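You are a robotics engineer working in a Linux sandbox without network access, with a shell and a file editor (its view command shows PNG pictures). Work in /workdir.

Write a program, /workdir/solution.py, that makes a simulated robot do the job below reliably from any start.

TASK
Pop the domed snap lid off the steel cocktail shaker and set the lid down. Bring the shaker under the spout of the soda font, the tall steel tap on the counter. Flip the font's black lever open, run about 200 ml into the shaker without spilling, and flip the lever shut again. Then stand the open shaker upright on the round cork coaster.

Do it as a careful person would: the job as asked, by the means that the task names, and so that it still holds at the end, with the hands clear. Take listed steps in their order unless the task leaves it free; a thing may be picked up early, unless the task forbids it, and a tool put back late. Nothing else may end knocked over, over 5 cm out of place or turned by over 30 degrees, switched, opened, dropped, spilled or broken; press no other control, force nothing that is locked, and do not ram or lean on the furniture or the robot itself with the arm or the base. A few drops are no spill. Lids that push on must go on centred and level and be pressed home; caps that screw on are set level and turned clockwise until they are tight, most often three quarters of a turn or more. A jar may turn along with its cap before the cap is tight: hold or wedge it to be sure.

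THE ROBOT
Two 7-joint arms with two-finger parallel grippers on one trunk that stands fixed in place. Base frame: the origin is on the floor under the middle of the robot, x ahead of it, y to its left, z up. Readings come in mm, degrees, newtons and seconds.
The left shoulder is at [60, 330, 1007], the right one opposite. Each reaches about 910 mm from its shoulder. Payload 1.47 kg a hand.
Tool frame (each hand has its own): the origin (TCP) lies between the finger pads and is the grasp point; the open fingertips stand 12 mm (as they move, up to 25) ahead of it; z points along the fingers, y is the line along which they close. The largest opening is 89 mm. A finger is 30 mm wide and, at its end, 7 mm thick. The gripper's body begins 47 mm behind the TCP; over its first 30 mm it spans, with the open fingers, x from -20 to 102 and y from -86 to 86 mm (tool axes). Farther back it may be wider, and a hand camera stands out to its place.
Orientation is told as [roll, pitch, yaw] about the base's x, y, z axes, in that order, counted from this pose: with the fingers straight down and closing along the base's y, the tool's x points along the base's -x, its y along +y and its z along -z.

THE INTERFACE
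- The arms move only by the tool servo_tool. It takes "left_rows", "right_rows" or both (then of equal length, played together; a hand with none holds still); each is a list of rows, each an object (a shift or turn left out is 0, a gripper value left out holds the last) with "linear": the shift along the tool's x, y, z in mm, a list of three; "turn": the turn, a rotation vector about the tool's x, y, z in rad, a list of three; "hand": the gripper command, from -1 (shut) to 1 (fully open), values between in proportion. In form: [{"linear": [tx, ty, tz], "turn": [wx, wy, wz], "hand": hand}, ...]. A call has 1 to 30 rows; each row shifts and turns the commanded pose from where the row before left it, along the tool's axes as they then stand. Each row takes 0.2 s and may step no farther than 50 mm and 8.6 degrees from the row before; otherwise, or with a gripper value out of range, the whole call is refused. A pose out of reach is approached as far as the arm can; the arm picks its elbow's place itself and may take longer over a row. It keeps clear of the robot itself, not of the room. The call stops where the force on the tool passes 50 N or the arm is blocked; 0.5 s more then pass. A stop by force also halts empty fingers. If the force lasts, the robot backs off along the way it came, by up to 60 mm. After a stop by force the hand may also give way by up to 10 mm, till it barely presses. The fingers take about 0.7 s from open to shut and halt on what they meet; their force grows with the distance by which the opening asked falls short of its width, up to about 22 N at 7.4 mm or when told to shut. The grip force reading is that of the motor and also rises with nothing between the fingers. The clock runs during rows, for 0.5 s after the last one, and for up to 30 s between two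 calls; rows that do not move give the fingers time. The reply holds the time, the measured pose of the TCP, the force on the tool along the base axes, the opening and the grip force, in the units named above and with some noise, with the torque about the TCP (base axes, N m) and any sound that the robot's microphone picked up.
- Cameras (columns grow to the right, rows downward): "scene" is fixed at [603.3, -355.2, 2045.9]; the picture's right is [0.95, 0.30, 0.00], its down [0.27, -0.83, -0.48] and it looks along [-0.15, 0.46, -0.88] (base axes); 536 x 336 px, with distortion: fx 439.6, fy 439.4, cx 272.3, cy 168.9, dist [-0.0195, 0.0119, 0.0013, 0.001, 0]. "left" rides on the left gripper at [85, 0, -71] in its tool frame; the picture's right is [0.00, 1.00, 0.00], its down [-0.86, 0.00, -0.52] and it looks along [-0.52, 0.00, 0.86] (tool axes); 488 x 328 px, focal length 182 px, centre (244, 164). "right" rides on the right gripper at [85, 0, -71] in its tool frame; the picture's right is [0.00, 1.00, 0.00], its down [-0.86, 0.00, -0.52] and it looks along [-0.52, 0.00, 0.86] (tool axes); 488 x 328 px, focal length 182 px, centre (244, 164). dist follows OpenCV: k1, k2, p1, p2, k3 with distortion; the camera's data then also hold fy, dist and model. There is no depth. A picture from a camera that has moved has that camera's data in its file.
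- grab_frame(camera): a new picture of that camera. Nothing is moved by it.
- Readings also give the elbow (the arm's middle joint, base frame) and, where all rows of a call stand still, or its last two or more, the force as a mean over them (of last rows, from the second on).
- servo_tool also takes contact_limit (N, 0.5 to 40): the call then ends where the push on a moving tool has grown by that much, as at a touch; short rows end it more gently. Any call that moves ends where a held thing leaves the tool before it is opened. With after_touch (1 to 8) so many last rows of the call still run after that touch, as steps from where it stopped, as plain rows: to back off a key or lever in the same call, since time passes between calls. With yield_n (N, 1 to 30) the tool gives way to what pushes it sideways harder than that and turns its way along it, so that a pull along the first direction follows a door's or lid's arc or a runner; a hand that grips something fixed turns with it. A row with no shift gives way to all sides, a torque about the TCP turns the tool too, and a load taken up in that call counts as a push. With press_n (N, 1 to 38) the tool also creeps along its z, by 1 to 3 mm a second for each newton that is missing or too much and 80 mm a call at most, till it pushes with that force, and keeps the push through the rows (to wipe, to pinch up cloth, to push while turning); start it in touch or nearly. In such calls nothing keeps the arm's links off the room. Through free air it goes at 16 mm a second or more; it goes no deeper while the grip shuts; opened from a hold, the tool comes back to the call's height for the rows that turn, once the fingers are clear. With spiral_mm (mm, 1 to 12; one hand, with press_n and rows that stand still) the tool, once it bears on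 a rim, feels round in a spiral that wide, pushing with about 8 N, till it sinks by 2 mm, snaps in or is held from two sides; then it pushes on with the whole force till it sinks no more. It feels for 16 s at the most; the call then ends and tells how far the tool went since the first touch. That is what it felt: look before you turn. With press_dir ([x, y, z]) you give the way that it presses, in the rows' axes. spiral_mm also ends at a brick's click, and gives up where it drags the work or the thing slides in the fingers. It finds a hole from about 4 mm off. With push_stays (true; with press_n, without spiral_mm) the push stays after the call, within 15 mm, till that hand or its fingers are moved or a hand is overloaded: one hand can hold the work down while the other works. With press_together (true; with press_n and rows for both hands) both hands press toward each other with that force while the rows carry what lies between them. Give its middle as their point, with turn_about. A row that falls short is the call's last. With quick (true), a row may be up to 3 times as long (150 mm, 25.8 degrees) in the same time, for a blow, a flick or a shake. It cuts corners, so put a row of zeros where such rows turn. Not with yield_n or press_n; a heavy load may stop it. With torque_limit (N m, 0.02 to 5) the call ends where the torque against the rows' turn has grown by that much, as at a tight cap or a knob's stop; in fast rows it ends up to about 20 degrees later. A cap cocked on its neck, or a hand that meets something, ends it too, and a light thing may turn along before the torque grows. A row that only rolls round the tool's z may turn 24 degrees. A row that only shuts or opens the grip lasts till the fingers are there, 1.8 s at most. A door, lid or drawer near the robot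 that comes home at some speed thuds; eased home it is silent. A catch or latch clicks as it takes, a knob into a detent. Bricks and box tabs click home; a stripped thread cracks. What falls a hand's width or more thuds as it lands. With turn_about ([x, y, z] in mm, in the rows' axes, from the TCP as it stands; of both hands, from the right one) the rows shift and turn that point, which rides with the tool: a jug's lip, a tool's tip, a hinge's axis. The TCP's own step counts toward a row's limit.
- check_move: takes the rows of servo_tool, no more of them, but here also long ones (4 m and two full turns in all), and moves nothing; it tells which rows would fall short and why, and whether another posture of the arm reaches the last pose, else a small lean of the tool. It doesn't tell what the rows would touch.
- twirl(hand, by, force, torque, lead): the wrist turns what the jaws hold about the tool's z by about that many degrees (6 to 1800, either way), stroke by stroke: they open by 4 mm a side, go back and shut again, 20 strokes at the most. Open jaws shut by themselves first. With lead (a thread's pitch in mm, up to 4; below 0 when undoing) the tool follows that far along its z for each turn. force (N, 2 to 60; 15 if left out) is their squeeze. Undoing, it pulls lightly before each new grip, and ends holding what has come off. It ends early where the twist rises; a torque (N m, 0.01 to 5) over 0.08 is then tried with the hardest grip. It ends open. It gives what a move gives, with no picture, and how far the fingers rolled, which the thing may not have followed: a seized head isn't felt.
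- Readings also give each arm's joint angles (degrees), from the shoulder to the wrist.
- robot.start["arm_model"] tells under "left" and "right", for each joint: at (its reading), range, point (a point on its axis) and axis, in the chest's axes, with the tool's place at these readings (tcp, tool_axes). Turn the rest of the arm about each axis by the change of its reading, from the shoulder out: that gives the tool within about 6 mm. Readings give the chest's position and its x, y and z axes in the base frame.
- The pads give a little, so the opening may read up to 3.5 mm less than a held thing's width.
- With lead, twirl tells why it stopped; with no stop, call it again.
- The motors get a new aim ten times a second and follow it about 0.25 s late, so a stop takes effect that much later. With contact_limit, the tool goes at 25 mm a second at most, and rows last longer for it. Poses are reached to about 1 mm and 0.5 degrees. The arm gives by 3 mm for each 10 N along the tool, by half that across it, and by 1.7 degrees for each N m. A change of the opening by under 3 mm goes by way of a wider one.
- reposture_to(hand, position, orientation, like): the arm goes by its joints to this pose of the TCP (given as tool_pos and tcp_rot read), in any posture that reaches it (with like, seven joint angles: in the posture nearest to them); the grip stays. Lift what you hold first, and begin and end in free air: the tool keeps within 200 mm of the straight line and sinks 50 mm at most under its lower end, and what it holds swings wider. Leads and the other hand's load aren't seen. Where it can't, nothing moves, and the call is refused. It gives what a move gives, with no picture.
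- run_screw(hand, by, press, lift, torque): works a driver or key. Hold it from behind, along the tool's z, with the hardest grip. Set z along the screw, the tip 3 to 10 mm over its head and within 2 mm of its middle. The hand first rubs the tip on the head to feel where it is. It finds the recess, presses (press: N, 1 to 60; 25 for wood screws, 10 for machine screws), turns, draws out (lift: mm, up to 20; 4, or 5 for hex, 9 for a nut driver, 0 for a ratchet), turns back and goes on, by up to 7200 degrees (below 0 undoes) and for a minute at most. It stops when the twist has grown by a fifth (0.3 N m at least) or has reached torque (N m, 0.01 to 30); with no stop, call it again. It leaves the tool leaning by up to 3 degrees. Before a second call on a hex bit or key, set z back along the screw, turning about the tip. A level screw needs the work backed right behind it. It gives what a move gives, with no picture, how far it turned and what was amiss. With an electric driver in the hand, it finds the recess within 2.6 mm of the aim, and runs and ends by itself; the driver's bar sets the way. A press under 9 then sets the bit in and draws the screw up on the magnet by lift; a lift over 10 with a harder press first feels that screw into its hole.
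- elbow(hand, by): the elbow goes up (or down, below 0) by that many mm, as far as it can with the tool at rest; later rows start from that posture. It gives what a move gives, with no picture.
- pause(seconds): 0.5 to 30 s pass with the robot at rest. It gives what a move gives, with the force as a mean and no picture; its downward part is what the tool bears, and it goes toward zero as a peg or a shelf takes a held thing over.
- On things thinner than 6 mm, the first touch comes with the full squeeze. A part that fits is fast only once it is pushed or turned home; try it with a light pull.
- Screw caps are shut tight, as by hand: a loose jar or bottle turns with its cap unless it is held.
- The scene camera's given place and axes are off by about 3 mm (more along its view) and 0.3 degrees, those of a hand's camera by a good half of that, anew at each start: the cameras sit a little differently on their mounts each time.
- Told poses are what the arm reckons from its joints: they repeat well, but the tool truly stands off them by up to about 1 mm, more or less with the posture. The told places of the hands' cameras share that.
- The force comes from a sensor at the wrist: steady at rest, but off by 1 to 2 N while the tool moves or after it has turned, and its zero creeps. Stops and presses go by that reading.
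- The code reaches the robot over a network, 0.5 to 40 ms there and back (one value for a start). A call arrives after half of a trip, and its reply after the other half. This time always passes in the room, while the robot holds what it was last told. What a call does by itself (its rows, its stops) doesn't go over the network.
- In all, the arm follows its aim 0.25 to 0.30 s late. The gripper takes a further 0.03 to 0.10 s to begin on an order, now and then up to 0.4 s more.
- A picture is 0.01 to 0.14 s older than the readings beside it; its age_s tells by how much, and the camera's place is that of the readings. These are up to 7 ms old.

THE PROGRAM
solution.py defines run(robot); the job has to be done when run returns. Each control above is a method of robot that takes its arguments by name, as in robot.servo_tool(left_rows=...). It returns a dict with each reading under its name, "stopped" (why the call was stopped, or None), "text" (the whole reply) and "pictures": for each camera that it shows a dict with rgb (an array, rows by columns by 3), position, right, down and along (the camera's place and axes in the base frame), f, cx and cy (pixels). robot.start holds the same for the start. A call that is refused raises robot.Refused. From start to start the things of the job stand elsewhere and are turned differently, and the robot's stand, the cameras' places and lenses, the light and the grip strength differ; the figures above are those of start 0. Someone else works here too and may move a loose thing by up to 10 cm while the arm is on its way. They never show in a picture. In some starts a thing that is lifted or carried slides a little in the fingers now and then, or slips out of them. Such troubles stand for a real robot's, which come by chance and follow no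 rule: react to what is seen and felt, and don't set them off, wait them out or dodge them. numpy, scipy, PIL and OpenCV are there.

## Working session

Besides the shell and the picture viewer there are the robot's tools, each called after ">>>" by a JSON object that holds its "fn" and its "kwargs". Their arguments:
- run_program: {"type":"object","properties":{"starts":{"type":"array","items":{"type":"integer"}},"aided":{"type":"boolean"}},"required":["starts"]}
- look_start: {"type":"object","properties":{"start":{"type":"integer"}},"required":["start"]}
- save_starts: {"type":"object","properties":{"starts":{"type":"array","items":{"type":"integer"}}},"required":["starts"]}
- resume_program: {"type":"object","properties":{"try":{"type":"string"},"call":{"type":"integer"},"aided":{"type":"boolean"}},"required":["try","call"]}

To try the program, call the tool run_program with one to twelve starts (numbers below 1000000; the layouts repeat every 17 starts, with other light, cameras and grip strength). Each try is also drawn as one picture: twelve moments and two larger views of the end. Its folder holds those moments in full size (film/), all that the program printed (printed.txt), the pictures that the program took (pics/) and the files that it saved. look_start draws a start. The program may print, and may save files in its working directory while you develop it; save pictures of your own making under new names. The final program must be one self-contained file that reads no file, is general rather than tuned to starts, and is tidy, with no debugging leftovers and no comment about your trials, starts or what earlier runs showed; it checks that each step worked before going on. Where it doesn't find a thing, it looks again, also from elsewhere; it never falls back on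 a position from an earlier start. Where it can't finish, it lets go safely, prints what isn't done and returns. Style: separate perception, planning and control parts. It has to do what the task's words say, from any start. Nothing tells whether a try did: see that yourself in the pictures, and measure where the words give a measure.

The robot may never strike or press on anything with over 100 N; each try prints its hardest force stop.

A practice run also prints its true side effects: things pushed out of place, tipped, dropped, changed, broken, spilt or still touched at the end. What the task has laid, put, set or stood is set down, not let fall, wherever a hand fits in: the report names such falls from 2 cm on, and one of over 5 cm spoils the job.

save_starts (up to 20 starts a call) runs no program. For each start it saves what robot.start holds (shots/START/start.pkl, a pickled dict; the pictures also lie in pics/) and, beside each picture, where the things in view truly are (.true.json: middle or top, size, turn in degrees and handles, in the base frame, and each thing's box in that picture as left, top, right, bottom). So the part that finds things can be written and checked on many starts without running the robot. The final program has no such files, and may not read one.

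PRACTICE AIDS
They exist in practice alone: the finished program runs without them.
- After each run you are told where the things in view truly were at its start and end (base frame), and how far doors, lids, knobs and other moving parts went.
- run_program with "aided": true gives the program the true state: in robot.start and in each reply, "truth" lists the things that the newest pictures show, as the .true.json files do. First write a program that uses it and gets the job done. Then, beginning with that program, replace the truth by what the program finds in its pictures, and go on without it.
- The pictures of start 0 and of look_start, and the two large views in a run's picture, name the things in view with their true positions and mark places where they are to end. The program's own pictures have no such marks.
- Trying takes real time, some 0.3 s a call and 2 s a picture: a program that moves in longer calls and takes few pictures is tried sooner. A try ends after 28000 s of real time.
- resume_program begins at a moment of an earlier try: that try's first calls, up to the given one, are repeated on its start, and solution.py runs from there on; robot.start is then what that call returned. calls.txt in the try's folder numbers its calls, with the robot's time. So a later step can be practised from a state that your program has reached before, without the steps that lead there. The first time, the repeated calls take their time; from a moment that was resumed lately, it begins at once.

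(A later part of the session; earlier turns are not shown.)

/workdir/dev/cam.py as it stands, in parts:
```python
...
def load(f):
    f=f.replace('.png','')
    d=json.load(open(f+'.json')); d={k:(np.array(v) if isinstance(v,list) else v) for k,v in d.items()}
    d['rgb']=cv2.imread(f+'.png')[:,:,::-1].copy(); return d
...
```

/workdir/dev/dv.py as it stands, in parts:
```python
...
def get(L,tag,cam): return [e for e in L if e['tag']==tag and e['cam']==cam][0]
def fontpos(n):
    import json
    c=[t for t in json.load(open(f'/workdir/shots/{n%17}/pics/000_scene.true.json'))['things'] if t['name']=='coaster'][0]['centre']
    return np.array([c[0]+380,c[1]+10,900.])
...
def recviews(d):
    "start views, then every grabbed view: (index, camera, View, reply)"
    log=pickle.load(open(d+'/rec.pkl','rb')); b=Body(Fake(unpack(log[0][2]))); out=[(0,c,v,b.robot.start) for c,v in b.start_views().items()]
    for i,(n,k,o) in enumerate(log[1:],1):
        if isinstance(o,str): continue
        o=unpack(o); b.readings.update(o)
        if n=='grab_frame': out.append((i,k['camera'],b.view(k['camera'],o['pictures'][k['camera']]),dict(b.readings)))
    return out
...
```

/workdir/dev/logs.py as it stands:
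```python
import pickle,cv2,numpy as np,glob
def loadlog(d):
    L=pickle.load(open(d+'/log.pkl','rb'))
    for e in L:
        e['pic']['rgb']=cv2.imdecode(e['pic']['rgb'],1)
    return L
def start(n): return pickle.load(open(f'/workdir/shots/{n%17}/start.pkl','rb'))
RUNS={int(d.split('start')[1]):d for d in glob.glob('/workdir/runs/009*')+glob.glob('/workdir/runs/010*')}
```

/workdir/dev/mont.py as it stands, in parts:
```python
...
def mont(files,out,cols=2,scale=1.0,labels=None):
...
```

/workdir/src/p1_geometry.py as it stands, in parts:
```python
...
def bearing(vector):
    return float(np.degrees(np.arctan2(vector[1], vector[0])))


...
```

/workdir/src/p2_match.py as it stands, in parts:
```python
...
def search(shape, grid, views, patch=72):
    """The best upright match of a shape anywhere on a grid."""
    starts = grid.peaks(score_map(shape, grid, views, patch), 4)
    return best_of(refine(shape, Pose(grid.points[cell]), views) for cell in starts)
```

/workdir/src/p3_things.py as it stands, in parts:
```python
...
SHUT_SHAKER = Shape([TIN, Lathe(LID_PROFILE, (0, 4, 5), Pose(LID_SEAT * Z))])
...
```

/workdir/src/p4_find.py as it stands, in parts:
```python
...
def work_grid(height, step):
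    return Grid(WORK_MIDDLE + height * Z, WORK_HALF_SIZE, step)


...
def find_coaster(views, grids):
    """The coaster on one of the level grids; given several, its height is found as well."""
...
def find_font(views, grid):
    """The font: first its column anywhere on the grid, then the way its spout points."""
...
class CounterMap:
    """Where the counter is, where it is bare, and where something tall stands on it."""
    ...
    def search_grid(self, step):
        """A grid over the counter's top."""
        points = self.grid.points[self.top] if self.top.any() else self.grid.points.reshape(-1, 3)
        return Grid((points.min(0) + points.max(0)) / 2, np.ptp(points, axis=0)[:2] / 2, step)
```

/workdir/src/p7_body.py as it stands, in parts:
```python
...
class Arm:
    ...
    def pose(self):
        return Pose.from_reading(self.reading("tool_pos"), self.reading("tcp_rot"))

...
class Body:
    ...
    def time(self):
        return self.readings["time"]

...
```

```bash
cd /workdir; cat src/p3_things.py src/p4_find.py
```

```text
# ======================================================================================
# Perception: the things of the job
# ======================================================================================


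def pipe(start, end, radius):
    """A straight tube between two points of the x-z plane."""
    start, end = np.array([start[0], 0.0, start[1]]), np.array([end[0], 0.0, end[1]])
    z = unit(end - start)
    return Lathe([(0, radius), (norm(end - start), radius)], place=Pose(start, np.column_stack([np.cross(Y, z), Y, z])))


# The shaker, its lid and the coaster have their origins in the middle of their undersides.
TIN_HEIGHT, TIN_RADIUS = 150.0, 44.0
GRIP_HEIGHT, GRIP_WIDTH, TAPER = 75.0, 76.7, 0.157  # where it is held, its width there, and per mm higher
LID_SEAT, LID_RADIUS = 141.0, 48.0
COASTER_RADIUS, COASTER_THICKNESS = 50.0, 6.0
LID_PROFILE = [(0, LID_RADIUS), (14.5, 47.5), (26.5, 41), (32.5, 30), (40, 16), (59, 16)]
TIN = Lathe([(0, 32), (109.5, 41.3), (TIN_HEIGHT, TIN_RADIUS)], creases=(0, 1, 2))
OPEN_SHAKER = Shape([TIN])
SHAKER_MOUTH = Shape([Lathe(zip(TIN.heights[1:], TIN.radii[1:]), creases=(1,))], spacing=3)
SHUT_SHAKER = Shape([TIN, Lathe(LID_PROFILE, (0, 4, 5), Pose(LID_SEAT * Z))])
LID = Shape([Lathe(LID_PROFILE, (0, 4, 5))])
COASTER = Shape([Lathe([(0, COASTER_RADIUS), (COASTER_THICKNESS, COASTER_RADIUS)])])

# The font has its origin on the counter under the spout, and its x towards the column.
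SPOUT_HEIGHT, TRAY_HEIGHT, TRAY_RADIUS = 204.0, 18.0, 106.0
LEVER_PIVOT = np.array([55.0, 0.0, 268.0])
COLUMN_PROFILE = [(0, 45), (6, 45), (6.1, 26), (297, 26)]
COLUMN = Lathe(COLUMN_PROFILE, (1, 3), Pose(130 * X))
VALVE = Lathe([(243, 13), (276, 13)], (1,), Pose(level(LEVER_PIVOT)))
HANDLE = Lathe([(8, 4.5), (33, 4.5), (39, 7), (117, 11), (124, 5)], (), Pose(LEVER_PIVOT))
SPOUT = [pipe(a, b, 7) for a, b in itertools.pairwise([(0, SPOUT_HEIGHT), (0, 232), (6, 247), (21, 255), (105, 255)])]
FONT = Shape([COLUMN, VALVE, HANDLE, *SPOUT], spacing=4)


CORK_TINT = np.array([0.22, 0.35])
WORK_MIDDLE, WORK_HALF_SIZE = np.array([590.0, 0.0, 0.0]), (450, 660)
COUNTER_HEIGHTS = np.arange(700, 1101, 16)
STRAY = 140.0  # how far from its last place a loose thing is looked for
SURE = 0.25  # the least score of a match that is believed


def work_grid(height, step):
    return Grid(WORK_MIDDLE + height * Z, WORK_HALF_SIZE, step)


def cork_discs(grid, views):
    """For each cell, how much it looks like the middle of a cork disc with no cork round it."""
    cork, seen = np.zeros((2, *grid.shape), np.float32)
    for view in views:
        pixels = view.project(grid.points + COASTER_THICKNESS * Z)
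        clear = view.sample(view.clear, pixels)
        off = (view.sample(view.tint, pixels)[..., :2] - CORK_TINT) / (0.09, 0.14)
        cork += clear * np.exp(-(off ** 2).sum(-1))
        seen += clear
    outer, hole = grid.disc(COASTER_RADIUS + 25), grid.disc(COASTER_RADIUS + 7)
    ring = outer - np.pad(hole, (len(outer) - len(hole)) // 2)

    def share(mask):
        kernel = mask / mask.sum()
        return cv2.filter2D(cork, -1, kernel) / np.maximum(cv2.filter2D(seen, -1, kernel), 0.2 * len(views))

    return share(grid.disc(COASTER_RADIUS - 3)) - share(ring)


def find_coaster(views, grids):
    """The coaster on one of the level grids; given several, its height is found as well."""
    found = []
    for grid in grids:
        likeness = cork_discs(grid, views)
        cell = grid.peaks(likeness, 1)[0]
        found.append((float(likeness[cell]), grid.points[cell]))
    likeness, place = max(found, key=lambda item: item[0])
    match = refine(COASTER, Pose(place), views, (X, Y, Z) if len(grids) > 1 else (X, Y), steps=(4, 2, 1, 0.5))
    return Match(match.pose, min(match.score, likeness))


def find_near(shape, place, views, reach=STRAY):
    """An upright shape at or round the place where it last stood."""
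    return best_of([search(shape, Grid(place, reach, 4), views, patch=40), refine(shape, Pose(place), views)])


def find_font(views, grid):
    """The font: first its column anywhere on the grid, then the way its spout points."""
    column = Shape([Lathe(COLUMN_PROFILE, COLUMN.creases)], spacing=8)
    found = []
    for cell in grid.peaks(score_map(column, grid, views), 4):
        foot = refine(column, Pose(grid.points[cell]), views, steps=(3, 1.5)).pose.p
        poses = [Pose(foot - COLUMN.place.p).turned(yaw * Z, foot) for yaw in range(-90, 91, 6)]
        pose = max(poses, key=lambda pose: scores(FONT, pose, views, np.zeros((1, 6)), 7)[0])
        found.append(refine(FONT, pose, views, (X, Y), (0.6 * Z,), steps=(2, 1, 0.5)))
    return best_of(found)


def lever_shape(angle):
    """The lever's handle alone, opened by `angle`, in the font's frame."""
    handle = Lathe(zip(HANDLE.heights, HANDLE.radii), place=HANDLE.place.turned(-angle * Y))
    return Shape([handle], screens=[VALVE], spacing=3)


def lever_angle(font, views):
    """How far the lever stands open."""
    angles = np.arange(-3.0, 44.0)
    return float(angles[np.argmax([scores(lever_shape(a), font, views, np.zeros((1, 6)), 1)[0] for a in angles])])


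def grip_height(width):
    """How far above the shaker's base the pads are, told by its taper."""
    return GRIP_HEIGHT + (width - GRIP_WIDTH) / TAPER


def find_in_hand(view, tool, width):
    """The open shaker between the fingers, where it may have slid and swung."""
    across, ahead = tool.R[:, 1], tool.z
    up = np.cross(across, ahead)
    between_pads = grip_height(width) * Z
    hanging = Pose(tool.p, np.column_stack([across, ahead, up])) @ Pose(-between_pads)
    shifts = box((-2, 0, 2), range(-15, 16, 3), range(-6, 7, 3)) @ hanging.R.T
    starts = []
    for lean in range(-27, 46, 3):
        pose = hanging.turned(-lean * across, tool.p)
        fit = scores(SHAKER_MOUTH, pose, [view], np.hstack([shifts, 0 * shifts]), 3)
        starts.append(Match(pose.shifted(shifts[fit.argmax()]), fit.max()))
    starts.sort(key=lambda match: -match.score)
    found = [refine(SHAKER_MOUTH, start.pose, [view], hanging.R.T, (across,), (1, 0.5, 0.25), TIN_HEIGHT * Z)
             for start in starts[:6]]
    return max(found, key=lambda match: match.score - 0.01 * norm(match.pose.apply(between_pads) - tool.p))


class CounterMap:
    """Where the counter is, where it is bare, and where something tall stands on it."""

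    SLICE = 75.0

    def __init__(self, views, landmark):
        self.grid = grid = work_grid(landmark[2], 5)
        plain = [self._plain(view) for view in views]
        regions = ndimage.label(np.any(plain, 0))[0]
        beside = regions[self.within(landmark, 2 * COASTER_RADIUS) & (regions > 0)]
        self.bare = regions == np.bincount(beside, minlength=2)[1:].argmax() + 1
        outline = np.zeros(grid.shape, np.uint8)
        if self.bare.any():
            cv2.fillConvexPoly(outline, cv2.convexHull(np.argwhere(self.bare.T).astype(np.int32)), 1)
        self.top = outline > 0
        tall = self.top.copy()
        for view, mask in zip(views, plain):
            drop = view.eye[2] - landmark[2]
            if drop > 2 * self.SLICE:
                beyond = view.eye + (grid.points - view.eye) * drop / (drop - self.SLICE)
                tall &= ~(mask & self.bare)[grid.cell(beyond)]
        self.tall = self._blobs(ndimage.binary_fill_holes(tall), 27)

    def _blobs(self, mask, radius):
        return cv2.morphologyEx(mask.astype(np.uint8), cv2.MORPH_OPEN, self.grid.disc(radius)) > 0

    def _plain(self, view):
        """The cells that look like smooth, grey, light counter in this view."""
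        edges = cv2.dilate(np.linalg.norm(view.edges(), axis=2), np.ones((2, 2)))
        tint = view.tint
        plain = (edges < 0.3) & (np.abs(tint[..., :2]).max(2) < 0.07) & (tint[..., 2] > -0.7) & (view.clear > 0)
        return self._blobs(view.sample(plain.astype(np.float32), view.project(self.grid.points)) > 0.9, 12)

    def update(self, views):
        """Mark what newly stands on the counter, and return those cells."""
        seen = sum(view.sample(view.clear, view.project(self.grid.points)) > 0.9 for view in views)
        new = self._blobs(self.bare & (seen >= 2) & ~np.any([self._plain(view) for view in views], 0), 20)
        self.bare &= ~new
        self.tall |= new
        return new

    def within(self, place, radius):
        return np.linalg.norm(self.grid.points[..., :2] - place[:2], axis=2) <= radius

    def distance_to(self, mask):
        return ndimage.distance_transform_edt(~mask) * self.grid.step if mask.any() else np.full(mask.shape, 999.0)

    def search_grid(self, step):
        """A grid over the counter's top."""
        points = self.grid.points[self.top] if self.top.any() else self.grid.points.reshape(-1, 3)
        return Grid((points.min(0) + points.max(0)) / 2, np.ptp(points, axis=0)[:2] / 2, step)
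```

```bash
cd /workdir; cat src/p5_kin.py src/p7_body.py; cat dev/rec.py dev/dv.py
```

```text
# ======================================================================================
# Planning: arm postures
# ======================================================================================


class Kinematics:
    """One arm's joint model. Joint angles are in degrees."""

    WEIGHTS = np.array([0.5, 1, 0.5, 1, 1, 1, 0.3])

    def __init__(self, model, chest):
        self.rest = np.array(model["at"], float)
        self.lowest, self.highest = np.array(model["range"], float).T
        self.axes = unit(model["axis"]) @ chest.R.T
        self.pivots = chest.apply(model["point"])
        self.tool = chest @ Pose(model["tcp"], Rotation.from_matrix(np.transpose(model["tool_axes"])).as_matrix())
        self.shoulder = self.pivots[0]

    def forward(self, joints):
        """The tool's pose, and each joint's axis and a point on it."""
        carried, axes, pivots = Pose([0, 0, 0]), [], []
        for axis, pivot, turn in zip(self.axes, self.pivots, rotation(self.axes * (joints - self.rest)[:, None])):
            axes.append(carried.R @ axis)
            pivots.append(carried.apply(pivot))
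            carried = carried @ Pose(pivot - turn @ pivot, turn)
        return carried @ self.tool, np.array(axes), np.array(pivots)

    def solve(self, goal, joints, liked=None, rounds=30):
        """Joints that reach `goal` from `joints` by the least motion, and the miss in mm."""
        joints = np.array(joints, float)
        give = np.ones(7) if liked is None else self.WEIGHTS ** -2
        for left in range(rounds, 0, -1):
            tool, axes, pivots = self.forward(joints)
            error = np.r_[goal.p - tool.p, 200 * np.radians(tool.turn_to(goal))]
            drawn = liked is not None and left > rounds / 4
            if norm(error) < 0.5 and not drawn:
                break
            jacobian = np.vstack([np.cross(axes, tool.p - pivots).T, 200 * axes.T])
            pull = 0.3 * np.radians(liked - joints) if drawn else np.zeros(7)
            damped = (jacobian * give) @ jacobian.T + 80 * np.eye(6)
            change = np.degrees(pull + give * (jacobian.T @ np.linalg.solve(damped, error - jacobian @ pull)))
            joints = np.clip(joints + change * min(1, 20 / np.abs(change).max()), self.lowest, self.highest)
        return joints, norm(error)

    def posture(self, goal, liked):
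        """Joints that reach `goal` and stay near the `liked` ones, and the miss in mm."""
        return self.solve(goal, liked, np.array(liked, float), rounds=60)

    def follow(self, joints, goals):
        """The joints after straight moves through `goals`, and the worst strain on the way."""
        worst = 0.0
        for goal in goals:
            for step in self.forward(joints)[0].steps_to(goal, 60, 15):
                joints, miss = self.solve(step, joints, rounds=10)
                worst = max(worst, self.strain(joints, miss))
        return joints, worst

    def strain(self, joints, miss=0.0):
        """Near 0 for an easy posture, 1 or more close to a joint's stop or beyond reach."""
        room = np.minimum(joints - self.lowest, self.highest - joints).min()
        return max(0.0, (30 - room) / 20) ** 2 + max(0.0, miss - 1)


# ======================================================================================
# Control: arms and cameras
# ======================================================================================

ROW_TIME, MOST_ROWS, FULL_OPENING = 0.2, 30, 89.0


class Arm:
    """One arm: its readings, and moves to poses in the base frame."""

    def __init__(self, body, side):
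        start = body.robot.start
        self.body, self.side = body, side
        self.model = Kinematics(start["arm_model"][side], Pose(start["chest position"], np.transpose(start["chest axes"])))
        self.aim = self.pose

    def reading(self, name):
        return self.body.readings[f"{self.side}_{name}"]

    @property
    def pose(self):
        return Pose.from_reading(self.reading("tool_pos"), self.reading("tcp_rot"))

    @property
    def joints(self):
        return np.array(self.reading("joint angles"), float)

    @property
    def width(self):
        return self.reading("width")

    def play(self, poses, opening=None, **options):
        """Pass through `poses`, one to a row. Returns why the arm stopped short, or None."""
        rows = []
        for before, pose in itertools.pairwise([self.aim, *poses]):
            rows.append({"linear": ((pose.p - before.p) @ before.R).tolist(),
                         "turn": (np.radians(before.turn_to(pose)) @ before.R).tolist()})
        if opening is not None:
            rows[0]["hand"] = float(np.clip(2 * opening / FULL_OPENING - 1, -1, 1))
        for first in range(0, len(rows), MOST_ROWS):
            reply = self.body.call("servo_tool", **{f"{self.side}_rows": rows[first:first + MOST_ROWS]}, **options)
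            stop = reply["stopped"] or ("out of reach" if "out of reach" in reply["text"] else None)
            if stop:
                self.aim = self.pose
                return stop
        self.aim = poses[-1]
        return None

    def move(self, goal, speed=150.0, opening=None, touch=None):
        """Go straight to `goal`; with `touch`, stop where a push of that many newtons is felt."""
        if norm(self.aim.p - self.pose.p) > 2.5 or norm(self.aim.turn_to(self.pose)) > 1.5:
            self.aim = self.pose
        poses = self.aim.steps_to(goal, speed * ROW_TIME, min(8.0, 1 + speed / 20))
        return self.play([*poses, goal], opening, **({"contact_limit": touch} if touch else {}))

    def grip(self, opening):
        self.play([self.aim], opening)
        return self.width

    def swing(self, goal, liked):
        """Go through free air to `goal`, ending in a posture like the `liked` one."""
        joints, miss = self.model.posture(goal, liked)
        if miss > 3:
            return False
        try:
            self.body.call("reposture_to", hand=self.side, position=goal.p.tolist(),
                           orientation=goal.rpy().tolist(), like=joints.tolist())
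            self.aim = goal
            self.play([goal])
        except self.body.robot.Refused:
            if self.model.follow(self.joints, [goal])[1] < 1:
                self.move(goal)
        if norm(self.pose.p - goal.p) > 8:
            self.aim = self.pose
            return False
        return True

    def outline(self, own_camera):
        """Convex point sets that cover the arm, as far as a camera can see it."""
        pad, tip = self.width / 2, 14 + 12 * np.sqrt(max(0.0, 1 - self.width / FULL_OPENING))
        parts = [box((-25, 34), (-50, 50), (-130, -47))]
        for sign in (-1, 1):
            knuckle = box((-17, 17), (sign * pad, sign * (pad + 24)), (tip - 48,))
            parts.append(np.vstack([knuckle, box((-16, 16), (sign * pad, sign * (pad + 9)), (tip,))]))
            parts.append(np.vstack([knuckle, box((-20, 20), (sign * 20, sign * (pad + 44)), (-52,))]))
        if own_camera:
            return [self.pose.apply(part) for part in parts]
        parts.append(box((0, 105), (-25, 25), (-120, -55)))
        pivots = self.model.forward(self.joints)[2]
        chain = [self.model.shoulder - 270 * Z, *pivots[[0, 2, 3, 4, 6]], self.pose.backed(110).p]
        ball = 62 * unit([corner for corner in box(*[(-1, 0, 1)] * 3) if corner.any()])
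        return [self.pose.apply(part) for part in parts] + [np.vstack([a + ball, b + ball]) for a, b in itertools.pairwise(chain)]


class Body:
    """The robot with its newest readings."""

    def __init__(self, robot):
        self.robot = robot
        self.readings = dict(robot.start)
        self.left, self.right = Arm(self, "left"), Arm(self, "right")

    @property
    def time(self):
        return self.readings["time"]

    def call(self, control, **arguments):
        reply = getattr(self.robot, control)(**arguments)
        self.readings.update(reply)
        return reply

    def view(self, camera, picture):
        return View(picture, [part for arm in (self.left, self.right) for part in arm.outline(arm.side == camera)])

    def start_views(self):
        return {camera: self.view(camera, picture) for camera, picture in self.robot.start["pictures"].items()}

    def look(self, *cameras):
        return [self.view(camera, self.call("grab_frame", camera=camera)["pictures"][camera]) for camera in cameras]




import pickle as _pk
class _Rec:
    def __init__(s,r): s._r=r; s.start=r.start; s.Refused=r.Refused; s.log=[('start',{},s._pack(r.start))]
    def _pack(s,o):
        o=dict(o); o['pictures']={c:{**p,'rgb':cv2.imencode('.png',p['rgb'])[1]} for c,p in (o.get('pictures') or {}).items()}; return o
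    def __getattr__(s,n):
        def f(**k):
            try: o=getattr(s._r,n)(**k)
            except s.Refused as e: s.log.append((n,k,str(e))); print('REFUSED',n,e); raise
            s.log.append((n,k,s._pack(o))); return o
        return f
_run=run
def run(robot):
    r=_Rec(robot)
    try: _run(r)
    finally: _pk.dump(r.log,open('rec.pkl','wb'))
import sys,glob; sys.path.insert(0,'/workdir/dev')
from logs import *; from mont import mont
for f in sorted(glob.glob('/workdir/src/p[0-4]*.py')): exec(compile(open(f).read(),f,'exec'))
def draw(view,items,scale=3,crop=None,pad=15,gamma=0.75):
    im=(255*(view.rgb[:,:,::-1]/255)**gamma).astype(np.uint8); px=[]
    for sh,pose in items: px.append(view.project(sh.template(pose,view)[0]))
    P=np.vstack(px); h,w=im.shape[:2]; P=P[(P[:,0]>0)&(P[:,0]<w)&(P[:,1]>0)&(P[:,1]<h)]
    x0,y0,x1,y1=0,0,w,h
    if crop and len(P):
        x0,y0=np.maximum(P.min(0)-pad,0).astype(int); x1,y1=np.minimum(P.max(0)+pad,[w,h]).astype(int); scale=min(crop[0]/(x1-x0),crop[1]/(y1-y0))
    im=cv2.resize(im[y0:y1,x0:x1],None,fx=scale,fy=scale,interpolation=cv2.INTER_CUBIC)
    for p in P: cv2.circle(im,tuple(int(v) for v in ((p-[x0,y0]+.5)*scale-.5).round()),1,(0,255,0),-1)
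    return im
def tr(e,name):
    t=[t for t in e['truth'] if t['name']==name]; return t[0] if t else None
def base(e,name):
    t=tr(e,name); return None if t is None else np.array([*t['centre'][:2],t['foot_top_z'][0]])
def get(L,tag,cam): return [e for e in L if e['tag']==tag and e['cam']==cam][0]
def fontpos(n):
    import json
    c=[t for t in json.load(open(f'/workdir/shots/{n%17}/pics/000_scene.true.json'))['things'] if t['name']=='coaster'][0]['centre']
    return np.array([c[0]+380,c[1]+10,900.])
for f in sorted(glob.glob('/workdir/src/p[5-8]*.py')): exec(compile(open(f).read(),f,'exec'))
def unpack(o):
    o=dict(o); o['pictures']={c:{**p,'rgb':cv2.imdecode(p['rgb'],1)} for c,p in o['pictures'].items()}; return o
class Fake:
    class Refused(Exception): pass
    def __init__(s,st): s.start=st
def recviews(d):
    "start views, then every grabbed view: (index, camera, View, reply)"
    log=pickle.load(open(d+'/rec.pkl','rb')); b=Body(Fake(unpack(log[0][2]))); out=[(0,c,v,b.robot.start) for c,v in b.start_views().items()]
    for i,(n,k,o) in enumerate(log[1:],1):
        if isinstance(o,str): continue
        o=unpack(o); b.readings.update(o)
        if n=='grab_frame': out.append((i,k['camera'],b.view(k['camera'],o['pictures'][k['camera']]),dict(b.readings)))
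    return out
def logview(n,e):
    b=Body(Fake(start(n))); b.readings.update(e['state']); return b.view(e['cam'],e['pic'])
def masked(v):
    im=v.rgb[:,:,::-1].astype(np.uint8).copy(); c,_=cv2.findContours((v.clear<.5).astype(np.uint8),cv2.RETR_LIST,cv2.CHAIN_APPROX_NONE); cv2.drawContours(im,c,-1,(0,0,255),1); return im
```

```bash
cd /workdir; cat dev/e6.py; cat dev/lib.py; cat dev/g1.py; cat dev/v7.py; cat dev/logs.py dev/mont.py dev/mk.sh; ls runs shots
```

```text
def run(robot):
    b=Bot(robot); T={}; log=[]
    def note(o):
        for t in o.get('truth',[]): T[t['name']]=t
    note(robot.start)
    def snap(c,tag):
        p=b.snap(c); note(b.o); log.append(dict(tag=tag,cam=c,pic={**p,'rgb':cv2.imencode('.png',p['rgb'])[1]},truth=b.o['truth'],state={k:v for k,v in b.last.items() if k not in('pictures','text','truth')}))
        print('  SNAP',tag,c,[(t['name'],t['centre'],t.get('tilt')) for t in b.o['truth'] if t['name'] in('cocktail shaker','coaster','shaker lid')])
    mv=b.move; prev={}
    def move(h,*a,**k):
        o=mv(h,*a,**k); note(o)
        for n in('cocktail shaker','coaster','shaker lid'):
            p,R=b.pose('left' if n[0:4]=='cock' else 'right'); t=T[n]; c=np.array(t['centre']); rel=R.T@(c-p)
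            if n in prev and np.linalg.norm(c-prev[n][0])>3 and np.linalg.norm(rel-prev[n][1])>2.5: print('EVENT',o['time'],h,n,prev[n][0],c,'rel',prev[n][1].round(),rel.round(),'tilt',t.get('tilt'),o['stopped'],[l for l in extra(o) if 'heard' in l])
            prev[n]=(c,rel)
        if o['stopped'] and 'left the tool' in o['stopped']:
            print('EVENT LOST',h,o['time'],b.pose(h)[0]); weigh(b,1); snap('left','lost'); snap('right','lost'); snap('scene','lost'); print('EVENT',T['cocktail shaker'],T['shaker lid'])
            if h=='left': raise SystemExit
        return o
    b.move=move
    def xy(n): return np.array([*T[n]['centre'][:2],900.])
    def radial(h,p): return np.degrees(np.arctan2(p[1]-(330 if h=='left' else -330),p[0]-60))
    Z=np.array([0,0,1.])
    try:
        F=xy('coaster')+[380,10,0]; S=xy('cocktail shaker')
        V=(F+S)/2+[-90,-70,330]; 
        gop(b,'right',V,side(radial('right',V),50),[45,5,-10,95,0,45,10]); snap('right','survey')
        Rl=side(-90,5)
        k=Kin(robot.start,'left'); q,_=ikp(k,S+75*Z,Rl,[75,28,-90,145,95,110,-145]); q=follow(k,q,S+75*Z-110*Rl[:,2],Rl); q=follow(k,q,S+[0,130,260],Rl); print('plan',np.degrees(q).round())
        b.repost('left',S+[0,130,260],Rl,np.degrees(q)); snap('left','high')
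        R=side(radial('right',S),55)
        b.move('right',S+300*Z-30*R[:,2],R); snap('right','over'); S=xy('cocktail shaker')
        for k in range(3):
            b.move('left',S+75*Z-110*Rl[:,2],Rl); snap('left','pre'); snap('right','pre')
            if np.linalg.norm(xy('cocktail shaker')-S)<3: break
            print('MOVED',S,xy('cocktail shaker')); S=xy('cocktail shaker'); b.move('left',b.cmd['left'][0]+100*Z)
        b.move('left',S+75*Z-2*Rl[:,2],step=5,contact_limit=3); snap('left','in')
        b.grip('left',-1); snap('left','held'); snap('right','held'); S=xy('cocktail shaker')
        K=S+209.5*Z-5*unit(R[:,2]*[1,1,0])
        b.move('right',K+35*Z,R,hand=0.3); snap('right','knob')
        b.move('right',K,R,step=10); b.grip('right',-1)
        o=b.move('right',K+28*Z,R,step=4); print(extra(o)); snap('left','popped')
        L=F+[-128,-85,0]; d=unit(L-S); R2=side(radial('right',L),55); Kl=K-S-140*Z
        o=b.move('right',K+28*Z+130*d,R,step=25); print(extra(o))
        o=b.move('right',S+Kl+25*Z+130*d,R,step=25); print(extra(o))
        o=b.move('right',L+Kl+25*Z,R2,step=25); print(extra(o)); snap('right','lidheld')
        o=b.move('right',L+Kl-15*Z,R2,step=3,contact_limit=2)
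        b.grip('right',0.6); b.move('right',L+Kl+120*Z-40*R2[:,2],R2,step=30,hand=1); snap('right','liddown')
        Rf=side(radial('right',F)+10,25); b.move('right',F+[-40,0,270]-150*Rf[:,2],Rf); snap('right','font1')
        pd=20 if np.linalg.norm(F[:2]-[60,-330])<760 else 10
        piv=F+[55,0,268]; Rr=side(radial('right',F)*0.8,pd); p0=piv+92*Z-5*Rr[:,2]
        b.move('right',p0-110*Rr[:,2],Rr); snap('right','font2'); snap('left','open')
        weigh(b,1,'on counter')
        o=b.move('left',b.cmd['left'][0]+26*Z,step=8); print(extra(o)); weigh(b,1,'lifted')
        Rt=side(radial('left',F)-20,5)
        o=b.move('left',F+101*Z-130*unit(Rt[:,2]*[1,1,0]),Rt,step=20); print(extra(o)); snap('left','carry')
        o=b.move('left',F+101*Z-2*Rt[:,2],Rt,step=15); print(extra(o)); snap('left','under'); snap('right','under')
        b.move('right',p0,Rr,step=20); b.grip('right',-1)
        def at(a):
            Q=Rot.from_rotvec([0,-np.radians(a),0]).as_matrix(); return piv+Q@(p0-piv),Q@Rr
        def flip(a0,a1,n):
            rows=[];frm=at(a0)
            for a in np.linspace(a0,a1,n+1)[1:]:
                p,R=at(a); rows+=b.rows('right',p,R,frm=frm,ang=8.5); frm=(p,R)
            o=b.upd(robot.servo_tool(right_rows=rows)); b.cmd['right']=frm; b.show('right',frm[0]); print(extra(o)); return o
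        w0=weigh(b,15,'tare')['left_mean force'][2]
        t0=flip(0,39,5)['time']; snap('left','stream')
        weigh(b,5.4-1.55-0.55); t1=flip(39,-1.5,5)['time']
        b.grip('right',0); 
        w1=weigh(b,15,'full')['left_mean force'][2]; print('RESULT ml',(w0-w1)/9.81*1000,t1-t0); snap('left','dry')
        b.move('right',p0-110*Rr[:,2],Rr,hand=1); snap('right','shut')
        C=xy('coaster'); Rc=side(radial('right',C),55)
        b.move('right',C+290*Z-50*Rc[:,2],Rc); snap('right','coaster'); C=xy('coaster')
        Rp=side(-85,5)
        o=b.move('left',F+101*Z-150*unit(Rt[:,2]*[1,1,0]),Rt,step=15); print(extra(o))
        o=b.move('left',C+101*Z+[0,110,0],Rp,step=15); print(extra(o)); snap('right','near'); C=xy('coaster')
        o=b.move('left',C+101*Z-2*Rp[:,2],Rp,step=15); print(extra(o)); snap('right','above');snap('left','above')
        o=b.move('left',C+70*Z-2*Rp[:,2],Rp,step=2,contact_limit=3)
        b.grip('left',1); snap('left','released'); b.move('left',b.cmd['left'][0]-110*Rp[:,2],step=20); snap('left','end'); snap('right','end'); snap('scene','end')
    except SystemExit: pass
    finally:
        pickle.dump(log,open('log.pkl','wb'))
import numpy as np, cv2, pickle
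from scipy.spatial.transform import Rotation as Rot
R0=np.diag([-1.,1,-1])
def rpy2R(rpy): return Rot.from_euler('xyz',rpy,degrees=True).as_matrix()@R0
def R2rpy(R): return Rot.from_matrix(R@R0.T).as_euler('xyz',degrees=True)
def unit(v): v=np.asarray(v,float); return v/np.linalg.norm(v)
def frame(z,xhint):
    z=unit(z); x=np.asarray(xhint,float); x=unit(x-z*(x@z)); return np.column_stack([x,np.cross(z,x),z])
class Bot:
    def __init__(s,robot): s.r=robot; s.last=robot.start; s.n=0; s.cmd={h:s.pose(h) for h in ('left','right')}
    def pose(s,h): return np.array(s.last[h+'_tool_pos']),rpy2R(s.last[h+'_tcp_rot'])
    def upd(s,o):
        if 'left_tool_pos' in o or 'right_tool_pos' in o: s.last={**s.last,**o}
        return o
    def rows(s,h,p,R=None,step=45,ang=8,hand=None,frm=None):
        p0,Ra=frm or s.cmd[h]; R=Ra if R is None else R; p=np.asarray(p,float)
        rv=Rot.from_matrix(Ra.T@R).as_rotvec()
        n=int(max(1,np.ceil(np.linalg.norm(p-p0)/step),np.ceil(np.degrees(np.linalg.norm(rv))/ang)))
        out=[];Rc=Ra
        for i in range(n):
            r={'linear':(Rc.T@(p-p0)/n).tolist(),'turn':(rv/n).tolist()}
            if hand is not None: r['hand']=hand
            out.append(r); Rc=Rc@Rot.from_rotvec(rv/n).as_matrix()
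        return out
    def move(s,h,p,R=None,step=45,ang=8,hand=None,**kw):
        if np.linalg.norm(s.cmd[h][0]-s.pose(h)[0])>1.8 and 'contact_limit' not in kw: s.cmd[h]=s.pose(h)
        rows=s.rows(h,p,R,step,ang,hand)+[{}]
        for i in range(0,len(rows),30):
            o=s.upd(s.r.servo_tool(**{h+'_rows':rows[i:i+30]},**kw))
            if o['stopped']: print('STOPPED',o['stopped']); break
        s.cmd[h]=(np.array(p,float),s.cmd[h][1] if R is None else R)
        if o['stopped'] or 'out of reach' in o['text']: s.cmd[h]=s.pose(h); print(extra(o))
        s.show(h,p); return o
    def repost(s,h,p,R,like=None):
        kw={} if like is None else {'like':list(map(float,like))}
        o=s.upd(s.r.reposture_to(hand=h,position=list(map(float,p)),orientation=R2rpy(R).tolist(),**kw)); s.cmd[h]=(np.array(p,float),R); s.show(h,p); return o
    def grip(s,h,v,n=1):
        o=s.upd(s.r.servo_tool(**{h+'_rows':[{'hand':v}]*n})); s.show(h); return o
    def show(s,h,p=None):
        L=s.last; print('t',L['time'],h,'pos',L[h+'_tool_pos'],'rot',L[h+'_tcp_rot'],'F',L[h+'_contact_force'],'T',L[h+'_torque'],'w',L[h+'_width'],L[h+'_gripper_force'],'q',L[h+'_joint angles'],'' if p is None else 'err %.1f'%np.linalg.norm(np.array(L[h+'_tool_pos'])-p))
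    def snap(s,c):
        o=s.r.grab_frame(camera=c); s.o=o; return o['pictures'][c]
class Kin:
    def __init__(s,start,h):
        m=start['arm_model'][h]; c=np.array(start['chest position'])
        s.at=np.radians(m['at']); s.ax=np.array([unit(a) for a in m['axis']]); s.pt=np.array(m['point'])+c
        s.lo,s.hi=np.radians(np.array(m['range']).T); s.p=np.array(m['tcp'])+c; s.R=np.array(m['tool_axes']).T
        u,_,v=np.linalg.svd(s.R); s.R=u@v
    def fk(s,q):
        Rs=Rot.from_rotvec(s.ax*(q-s.at)[:,None]).as_matrix()
        R=np.eye(3);t=np.zeros(3);A=[];P=[]
        for i in range(7):
            A.append(R@s.ax[i]);P.append(R@s.pt[i]+t)
            t=t+R@(s.pt[i]-Rs[i]@s.pt[i]);R=R@Rs[i]
        return R@s.p+t,R@s.R,np.array(A),np.array(P)
    def ik(s,p,R,q,it=60,margin=0.05):
        q=np.array(q,float)
        for _ in range(it):
            a,B,A,P=s.fk(q)
            e=np.r_[p-a,200*Rot.from_matrix(R@B.T).as_rotvec()]
            if np.linalg.norm(e)<0.3: break
            J=np.vstack([np.cross(A,a-P).T,200*A.T])
            d=J.T@np.linalg.solve(J@J.T+100*np.eye(6),e)
            d*=min(1,0.4/np.abs(d).max())
            q=np.clip(q+d,s.lo+margin,s.hi-margin)
        return q,np.linalg.norm(e)
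def side(yaw,pitch=0,up=True):
    y,p=np.radians([yaw,pitch]); return frame([np.cos(y)*np.cos(p),np.sin(y)*np.cos(p),-np.sin(p)],[0,0,1 if up else -1])
import warnings; warnings.simplefilter('ignore')
def goq(b,h,p,R,seed):
    k=Kin(b.r.start,h); q,e=k.ik(np.array(p,float),R,np.radians(seed)); print('plan',np.degrees(q).round(),e)
    return b.repost(h,p,R,np.degrees(q))
def weigh(b,s=1.0,tag=''):
    o=b.upd(b.r.pause(seconds=s)); print('  W',tag,o['time'],o.get('left_mean force'),o['left_torque'],o.get('right_mean force'),[l for l in o['text'].split('\n') if 'sound' in l or 'hear' in l or 'micro' in l]); return o
def extra(o):
    known=('time','left_','right_','chest')
    return [l for l in o['text'].split('\n') if not l.startswith(known)]
def arc(piv,r,a): a=np.radians(a); return np.array(piv)+r*np.array([-np.sin(a),0,np.cos(a)])
def ikp(k,p,R,pref,W=np.array([.5,1,.5,1,1,1,.3])):
    pref=np.radians(pref); q=pref.copy(); p=np.array(p,float); Wi=1/W**2
    for it in range(80):
        a,B,A,P=k.fk(q)
        e=np.r_[p-a,200*Rot.from_matrix(R@B.T).as_rotvec()]
        J=np.vstack([np.cross(A,a-P).T,200*A.T])
        n=(pref-q)*(0.3 if it<60 else 0)
        d=n+Wi*(J.T@np.linalg.solve((J*Wi)@J.T+50*np.eye(6),e-J@n))
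        d*=min(1,0.3/np.abs(d).max())
        q=np.clip(q+d,k.lo+.05,k.hi-.05)
    return q,np.linalg.norm(e)
def gop(b,h,p,R,pref):
    q,e=ikp(Kin(b.r.start,h),p,R,pref); print('plan',np.degrees(q).round(),round(e,1))
    return b.repost(h,p,R,np.degrees(q))
def follow(k,q,p,R,n=12):
    p0,Ra=k.fk(q)[:2]; rv=Rot.from_matrix(Ra.T@R).as_rotvec()
    for i in range(1,n+1): q,e=k.ik(p0+(p-p0)*i/n,Ra@Rot.from_rotvec(rv*i/n).as_matrix(),q,margin=0)
    return q
HOLD=np.array([75,28,-90,145,95,110,-145.]); HELP=np.array([45,5,-10,95,0,45,10.])
def run(robot):
    b=Body(robot)
    print(b.right.swing(Pose((440,-320,1320),pointing(60,27)),HELP),b.left.swing(Pose((440,330,1270),pointing(-68,15)),HOLD),b.right.joints.round(),b.left.joints.round())
    b.look('right','left','scene')
exec(open('/workdir/dev/dv.py').read())
import time
np.set_printoptions(suppress=True,precision=1,linewidth=200); ims=[]
for n in(4,7,11,12,13,16):
    F=fontpos(n); V=[v for _,_,v,_ in recviews(f'runs/011_start{n}')]; t=time.time()
    c=find_coaster(V,[work_grid(h,8) for h in COUNTER_HEIGHTS]); z=c.pose.p[2]; t1=time.time()
    s=search(SHUT_SHAKER,work_grid(z,6),V[3:]); t2=time.time()
    f=find_font(V[3:],work_grid(z,6)); t3=time.time()
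    M=CounterMap(V,z,[c.pose.p,s.pose.p])
    print(n,'C',c.pose.p-F-[-380,-10,0],round(c.score,2),'S',s.pose.p-F-[-350,190,0],round(s.score,2),'F',f.pose.p-F,round(bearing(f.pose.R[:,0]),1),round(f.score,2),np.diff([t,t1,t2,t3,time.time()]))
    im=np.dstack([M.bare*150+M.top*50,M.bare*150+M.top*50,M.tall*255]).astype(np.uint8)[::-1,::-1]; ims.append(im)
mont(ims,'view/m.png',3,2.2)
import pickle,cv2,numpy as np,glob
def loadlog(d):
    L=pickle.load(open(d+'/log.pkl','rb'))
    for e in L:
        e['pic']['rgb']=cv2.imdecode(e['pic']['rgb'],1)
    return L
def start(n): return pickle.load(open(f'/workdir/shots/{n%17}/start.pkl','rb'))
RUNS={int(d.split('start')[1]):d for d in glob.glob('/workdir/runs/009*')+glob.glob('/workdir/runs/010*')}
import cv2,numpy as np,sys
def mont(files,out,cols=2,scale=1.0,labels=None):
    ims=[]
    for i,f in enumerate(files):
        im=cv2.imread(f) if isinstance(f,str) else f.copy()
        if scale!=1: im=cv2.resize(im,None,fx=scale,fy=scale,interpolation=cv2.INTER_CUBIC)
        t=labels[i] if labels else (f[-28:] if isinstance(f,str) else str(i))
        cv2.putText(im,t,(4,14),0,0.45,(0,255,255),1)
        ims.append(im)
    h=max(i.shape[0] for i in ims);w=max(i.shape[1] for i in ims)
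    rows=(len(ims)+cols-1)//cols
    M=np.zeros((rows*h,cols*w,3),np.uint8)
    for i,im in enumerate(ims):
        r,c=divmod(i,cols);M[r*h:r*h+im.shape[0],c*w:c*w+im.shape[1]]=im
    cv2.imwrite(out,M)
if __name__=='__main__':
    mont(sys.argv[4:],sys.argv[1],int(sys.argv[2]),float(sys.argv[3]))
#!/bin/bash
cat /workdir/dev/lib.py "$1" > /workdir/solution.py
runs:
002_start1
003_start0
004_start0
005_start0
006_start0
007_start0
008_start0
009_start3
009_start4
009_start6
010_start1
010_start10
010_start11
010_start12
010_start13
010_start14
010_start15
010_start2
010_start5
010_start7
010_start8
010_start9
011_start11
011_start12
011_start13
011_start16
011_start4
011_start7

shots:
0
1
10
11
12
13
14
15
16
2
3
4
5
6
7
8
9
```

View /workdir/start0/pics/000_scene.png

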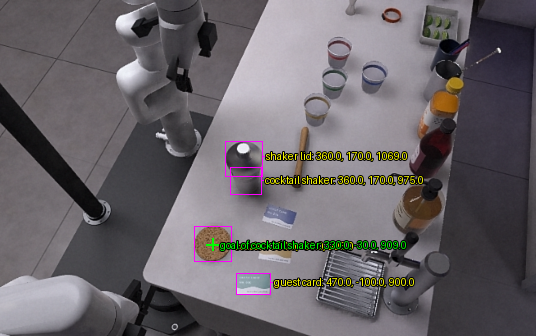

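```bash
cd /workdir; ls runs/009_start4 runs/010_start8; cat > dev/w1.py <<'E'
exec(open('/workdir/dev/dv.py').read())
for n in sorted(RUNS):
    L=pickle.load(open(RUNS[n]+'/log.pkl','rb'))
    e=get(L,'held','left')['state']; p=get(L,'popped','left')['state']
    print(n,e['left_width'],e['left_gripper_force'],e['left_tool_pos'][2],'popped',p['left_width'],p['right_width'],p['right_contact_force'])
E
python3 dev/w1.py; grep -h "EVENT" runs/009_start4/printed.txt runs/010_start8/printed.txt | cut -c1-400; sed -n 1,30p runs/010_start8/printed.txt | cut -c1-220
```

```text
runs/009_start4:
calls.txt
film
film.png
log.pkl
pics
printed.txt
solution.py

runs/010_start8:
calls.txt
film
film.png
log.pkl
pics
printed.txt
solution.py
1 77.0 28.2 975.7 popped 77.0 35.9 [-0.9, -0.3, -1.2]
2 76.8 28.1 975.4 popped 76.8 36.0 [0.4, -0.3, -0.6]
3 76.8 28.3 975.6 popped 76.8 35.5 [1.2, -2.5, -1.6]
4 76.7 27.7 975.2 popped 76.7 35.6 [-1.0, 0.5, 1.0]
5 76.8 27.9 975.4 popped 76.8 36.0 [-0.2, -6.1, -0.3]
6 76.8 26.1 975.1 popped 76.8 35.5 [-0.2, 0.1, -1.1]
7 76.4 27.2 975.5 popped 76.4 36.0 [-0.5, -0.6, -0.9]
8 76.9 25.3 975.1 popped 76.9 35.6 [0.3, -0.4, -0.3]
9 76.7 27.6 975.1 popped 76.7 36.0 [0.5, 1.2, -0.1]
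10 76.8 27.7 975.3 popped 76.8 35.5 [0.1, -0.2, -0.7]
11 76.8 26.9 975.2 popped 76.8 36.0 [-2.0, 0.2, -0.3]
12 76.8 27.3 975.5 popped 76.8 35.8 [-2.3, -4.7, 2.0]
13 76.8 28.0 975.9 popped 76.8 36.1 [0.3, -0.2, -0.6]
14 76.8 20.6 976.0 popped 76.8 36.0 [-1.2, 0.9, -0.2]
15 76.8 27.8 975.6 popped 76.8 36.0 [-1.1, 1.9, -0.2]
EVENT 25.6 right shaker lid [ 360.  170. 1096.] [399.  92. 932.] rel [-20.  -0.  37.] [-115.  -49.  170.] tilt 125 stopped in row 7 (right hand): the held thing left the tool; the commanded pose is now the measured one []
EVENT LOST right 25.6 [ 438.6   64.1 1137.4]
EVENT {'name': 'cocktail shaker', 'centre': [360.0, 170.0, 975.0], 'size': [88.0, 86.0, 150.0], 'yaw': -90.0, 'tilt': 0, 'foot_top_z': [900.0, 1050.0]} {'name': 'shaker lid', 'centre': [399.0, 92.0, 932.0], 'size': [98.0, 98.0, 59.0], 'yaw': 166.0, 'tilt': 125, 'foot_top_z': [865.0, 999.0]}
EVENT 49.8 left cocktail shaker [ 360.  170. 1002.] [621.  78. 989.] rel [1. 0. 3.] [-11.   1.  -0.] tilt 3 None []
EVENT 49.8 left shaker lid [399.  92. 932.] [466.  58. 932.] rel [-412. -232.  -61.] [-395. -177.  -13.] tilt 126 None []
EVENT 52.3 left cocktail shaker [621.  78. 989.] [702. -14. 984.] rel [-11.   1.  -0.] [-17.   3.  -6.] tilt 29 None []
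EVENT 102.0 left cocktail shaker [702. -15. 984.] [613.  88. 981.] rel [-17.   3.  -5.] [-19.   1.   6.] tilt 8 None []
EVENT 106.5 left coaster [330. -30. 903.] [325. -34. 903.] rel [-165.   -1.  285.] [-170.   -2.  281.] tilt 0 None []
EVENT 106.5 left shaker lid [466.  58. 932.] [386.   1. 931.] rel [-20.  41. 351.] [-99.  20. 297.] tilt 125 None []
EVENT 108.8 left coaster [325. -34. 903.] [ 320. -110.  903.] rel [-170.   -2.  281.] [-219.   45.  247.] tilt 0 None []
EVENT 108.8 left shaker lid [386.   1. 931.] [413. -23. 931.] rel [-99.  20. 297.] [-99.  56. 297.] tilt 125 None []
EVENT 113.1 left cocktail shaker [325. -38. 978.] [324. -29. 975.] rel [-19.   1.   7.] [-24.   1. 109.] tilt 0 None []
plan [ 45. -20.  -3. 111.  -2.  49.   1.] 0.0
t 3.8 right pos [445.3, 5.3, 1230.4] rot [0.0, 40.2, -139.0] F [-0.1, -1.1, 0.6] T [0.12, -0.04, 0.0] w 88.8 0.1 q [43.3, -20.0, -1.8, 111.3, -1.2, 48.5, 0.9] err 0.6
  SNAP survey right [('cocktail shaker', [360.0, 170.0, 975.0], 0), ('coaster', [330.0, -30.0, 903.0], 0), ('shaker lid', [360.0, 170.0, 1069.0], 0)]
plan [  72.   28. -126.  128.   71.  146. -135.]
t 7.3 left pos [359.8, 299.8, 1160.6] rot [1.4, 85.0, 91.5] F [0.0, 0.3, -0.2] T [-0.05, 0.04, 0.05] w 88.8 0.1 q [71.7, 28.3, -125.8, 127.9, 71.4, 146.2, -135.5] err 0.7
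  SNAP high left [('cocktail shaker', [360.0, 170.0, 975.0], 0), ('coaster', [330.0, -30.0, 903.0], 0), ('shaker lid', [360.0, 170.0, 1069.0], 0)]
t 8.9 right pos [350.4, 155.4, 1224.4] rot [0.1, 34.9, -120.9] F [0.0, -0.3, 0.2] T [0.05, -0.06, -0.06] w 88.8 0.2 q [50.6, -6.4, 7.8, 96.0, 1.2, 55.5, -0.7] err 0.8
  SNAP over right [('cocktail shaker', [360.0, 170.0, 975.0], 0), ('coaster', [330.0, -30.0, 903.0], 0), ('shaker lid', [360.0, 170.0, 1069.0], 0)]
t 10.4 left pos [359.7, 279.0, 985.1] rot [1.4, 85.1, 91.3] F [0.4, -0.2, -0.6] T [-0.08, 0.07, -0.01] w 88.8 0.0 q [48.9, 12.2, -86.7, 141.4, 61.1, 116.1, -154.7] err 0.8
  SNAP pre left [('cocktail shaker', [360.0, 170.0, 975.0], 0), ('coaster', [330.0, -30.0, 903.0], 0), ('shaker lid', [360.0, 170.0, 1069.0], 0)]
  SNAP pre right [('cocktail shaker', [360.0, 170.0, 975.0], 0), ('coaster', [330.0, -30.0, 903.0], 0), ('shaker lid', [360.0, 170.0, 1069.0], 0)]
t 15.6 left pos [360.2, 172.5, 975.1] rot [1.3, 84.9, 91.3] F [0.3, 0.4, 0.2] T [0.01, 0.01, -0.06] w 88.8 0.0 q [84.2, 25.7, -105.3, 151.9, 81.0, 118.1, -152.7] err 0.6
  SNAP in left [('cocktail shaker', [360.0, 170.0, 975.0], 0), ('coaster', [330.0, -30.0, 903.0], 0), ('shaker lid', [360.0, 170.0, 1069.0], 0)]
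t 17.0 left pos [360.1, 172.6, 975.1] rot [1.4, 85.0, 91.4] F [0.2, 0.5, 0.5] T [0.04, 0.01, -0.03] w 76.9 25.3 q [84.2, 25.7, -105.3, 151.9, 81.0, 118.1, -152.7] 
  SNAP held left [('cocktail shaker', [360.0, 170.0, 975.0], 0), ('coaster', [330.0, -30.0, 903.0], 0), ('shaker lid', [360.0, 170.0, 1069.0], 0)]
  SNAP held right [('cocktail shaker', [360.0, 170.0, 975.0], 0), ('coaster', [330.0, -30.0, 903.0], 0), ('shaker lid', [360.0, 170.0, 1069.0], 0)]
t 18.2 right pos [357.1, 165.3, 1144.5] rot [0.0, 34.9, -121.0] F [0.3, -0.2, 0.2] T [0.03, -0.02, -0.04] w 58.0 0.0 q [50.2, -5.8, 8.5, 108.5, 1.3, 42.3, -0.8] err 0.5
  SNAP knob right [('cocktail shaker', [360.0, 170.0, 975.0], 0), ('coaster', [330.0, -30.0, 903.0], 0), ('shaker lid', [360.0, 170.0, 1069.0], 0)]
t 19.7 right pos [357.2, 165.8, 1108.9] rot [0.0, 34.9, -121.0] F [0.1, -0.1, 0.3] T [0.02, -0.03, -0.05] w 58.0 0.1 q [50.0, -5.4, 8.8, 113.9, 1.4, 36.6, -0.8] err 0.6
t 21.4 right pos [357.3, 165.7, 1109.1] rot [0.0, 34.9, -121.1] F [-0.1, -0.6, 0.2] T [0.11, -0.05, -0.08] w 35.6 24.6 q [50.0, -5.4, 8.7, 113.9, 1.4, 36.6, -0.8] 
t 23.5 right pos [357.7, 165.9, 1137.4] rot [0.0, 34.9, -121.1] F [0.3, -0.4, -0.3] T [0.05, -0.01, -0.03] w 35.6 24.3 q [49.8, -5.7, 8.9, 109.6, 1.4, 41.1, -0.8] err 0.3
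["right joints allow a turn about the tool's z of: [180.0, -170.0]", 'heard: pop']
  SNAP popped left [('cocktail shaker', [360.0, 170.0, 975.0], 0), ('coaster', [330.0, -30.0, 903.0], 0), ('shaker lid', [360.0, 170.0, 1096.0], 0)]
STOPPED stopped in row 7 (right hand): the held thing left the tool; the commanded pose is now the measured one
["right joints allow a turn about the tool's z of: [200.0, -160.0]", 'stopped in row 7 (right hand): the held thing left the tool; the commanded pose is now the measured one']
t 25.6 right pos [438.6, 64.1, 1137.4] rot [0.1, 35.1, -121.0] F [-0.1, -0.7, 0.2] T [0.1, -0.08, -0.06] w 0.0 19.3 q [45.1, -11.1, -1.5, 114.8, 12.4, 42.9, -22.0] err 0.7
EVENT 25.6 right shaker lid [ 360.  170. 1096.] [399.  92. 932.] rel [-20.  -0.  37.] [-115.  -49.  170.] tilt 125 stopped in row 7 (right hand): the held thing left the tool; the commanded pose is now the measured one [
EVENT LOST right 25.6 [ 438.6   64.1 1137.4]
  W  27.1 [-0.06, 0.09, -0.16] [-0.05, 0.0, 0.04] [-0.07, -0.31, 0.29] []
  SNAP lost left [('cocktail shaker', [360.0, 170.0, 975.0], 0), ('coaster', [330.0, -30.0, 903.0], 0), ('shaker lid', [399.0, 92.0, 932.0], 125)]
```

```bash
cd /workdir; cat > dev/v7.py <<'E'
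exec(open('/workdir/dev/dv.py').read())
import time
np.set_printoptions(suppress=True,precision=1,linewidth=200); ims=[]
for n in(4,7,11,12,13,16):
    F=fontpos(n); V=[v for _,_,v,_ in recviews(f'runs/011_start{n}')]; t=time.time()
    c=find_coaster(V,[work_grid(h,8) for h in COUNTER_HEIGHTS]); z=c.pose.p[2]; t1=time.time()
    M=CounterMap(V,c.pose.p); g=M.search_grid(6); t15=time.time()
    s=search(SHUT_SHAKER,g,V[3:]); t2=time.time()
    f=find_font(V[3:],g); t3=time.time()
    print(n,'C',c.pose.p-F-[-380,-10,0],round(c.score,2),'S',s.pose.p-F-[-350,190,0],round(s.score,2),'F',f.pose.p-F,round(bearing(f.pose.R[:,0]),1),round(f.score,2),np.diff([t,t1,t15,t2,t3]))
    im=np.dstack([M.bare*150+M.top*50,M.bare*150+M.top*50,M.tall*255]).astype(np.uint8)[::-1,::-1]; ims.append(im)
mont(ims,'view/m.png',3,2.2)
E
python3 dev/v7.py
```

```text
4 C [ 0.5 -1.5 -2. ] 0.72 S [-0.6 -2.1 -2. ] 0.51 F [ 2.5 -2.  -2. ] 0.6 0.37 [0.3 0.1 1.3 2.9]
7 C [ 3.5 -6.5 -4.5] 0.54 S [ 0.4 -5.5 -4.5] 0.43 F [-1.5  0.5 -4.5] 0.9 0.36 [0.4 0.1 1.5 3. ]
11 C [ 0.  -1.5 -1. ] 0.62 S [ 0.6 -1.1 -1. ] 0.39 F [ 1.5 -1.  -1. ] 0.3 0.37 [0.4 0.1 1.4 3.1]
12 C [-1.5 -2.5  2.5] 0.67 S [-0.9  0.1  2.5] 0.46 F [-1.5  0.   2.5] -0.9 0.38 [0.4 0.1 1.4 3.1]
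13 C [ 3.5  1.5 -0.5] 0.58 S [ 0.4  1.6 -0.5] 0.45 F [ 1.   1.  -0.5] 0.3 0.4 [0.3 0.1 1.3 2.9]
16 C [-2.  3.  0.] 0.63 S [0.9 5.6 0. ] 0.49 F [ 3.5 -1.   0. ] 0.3 0.39 [0.3 0.1 1.4 2.9]
```

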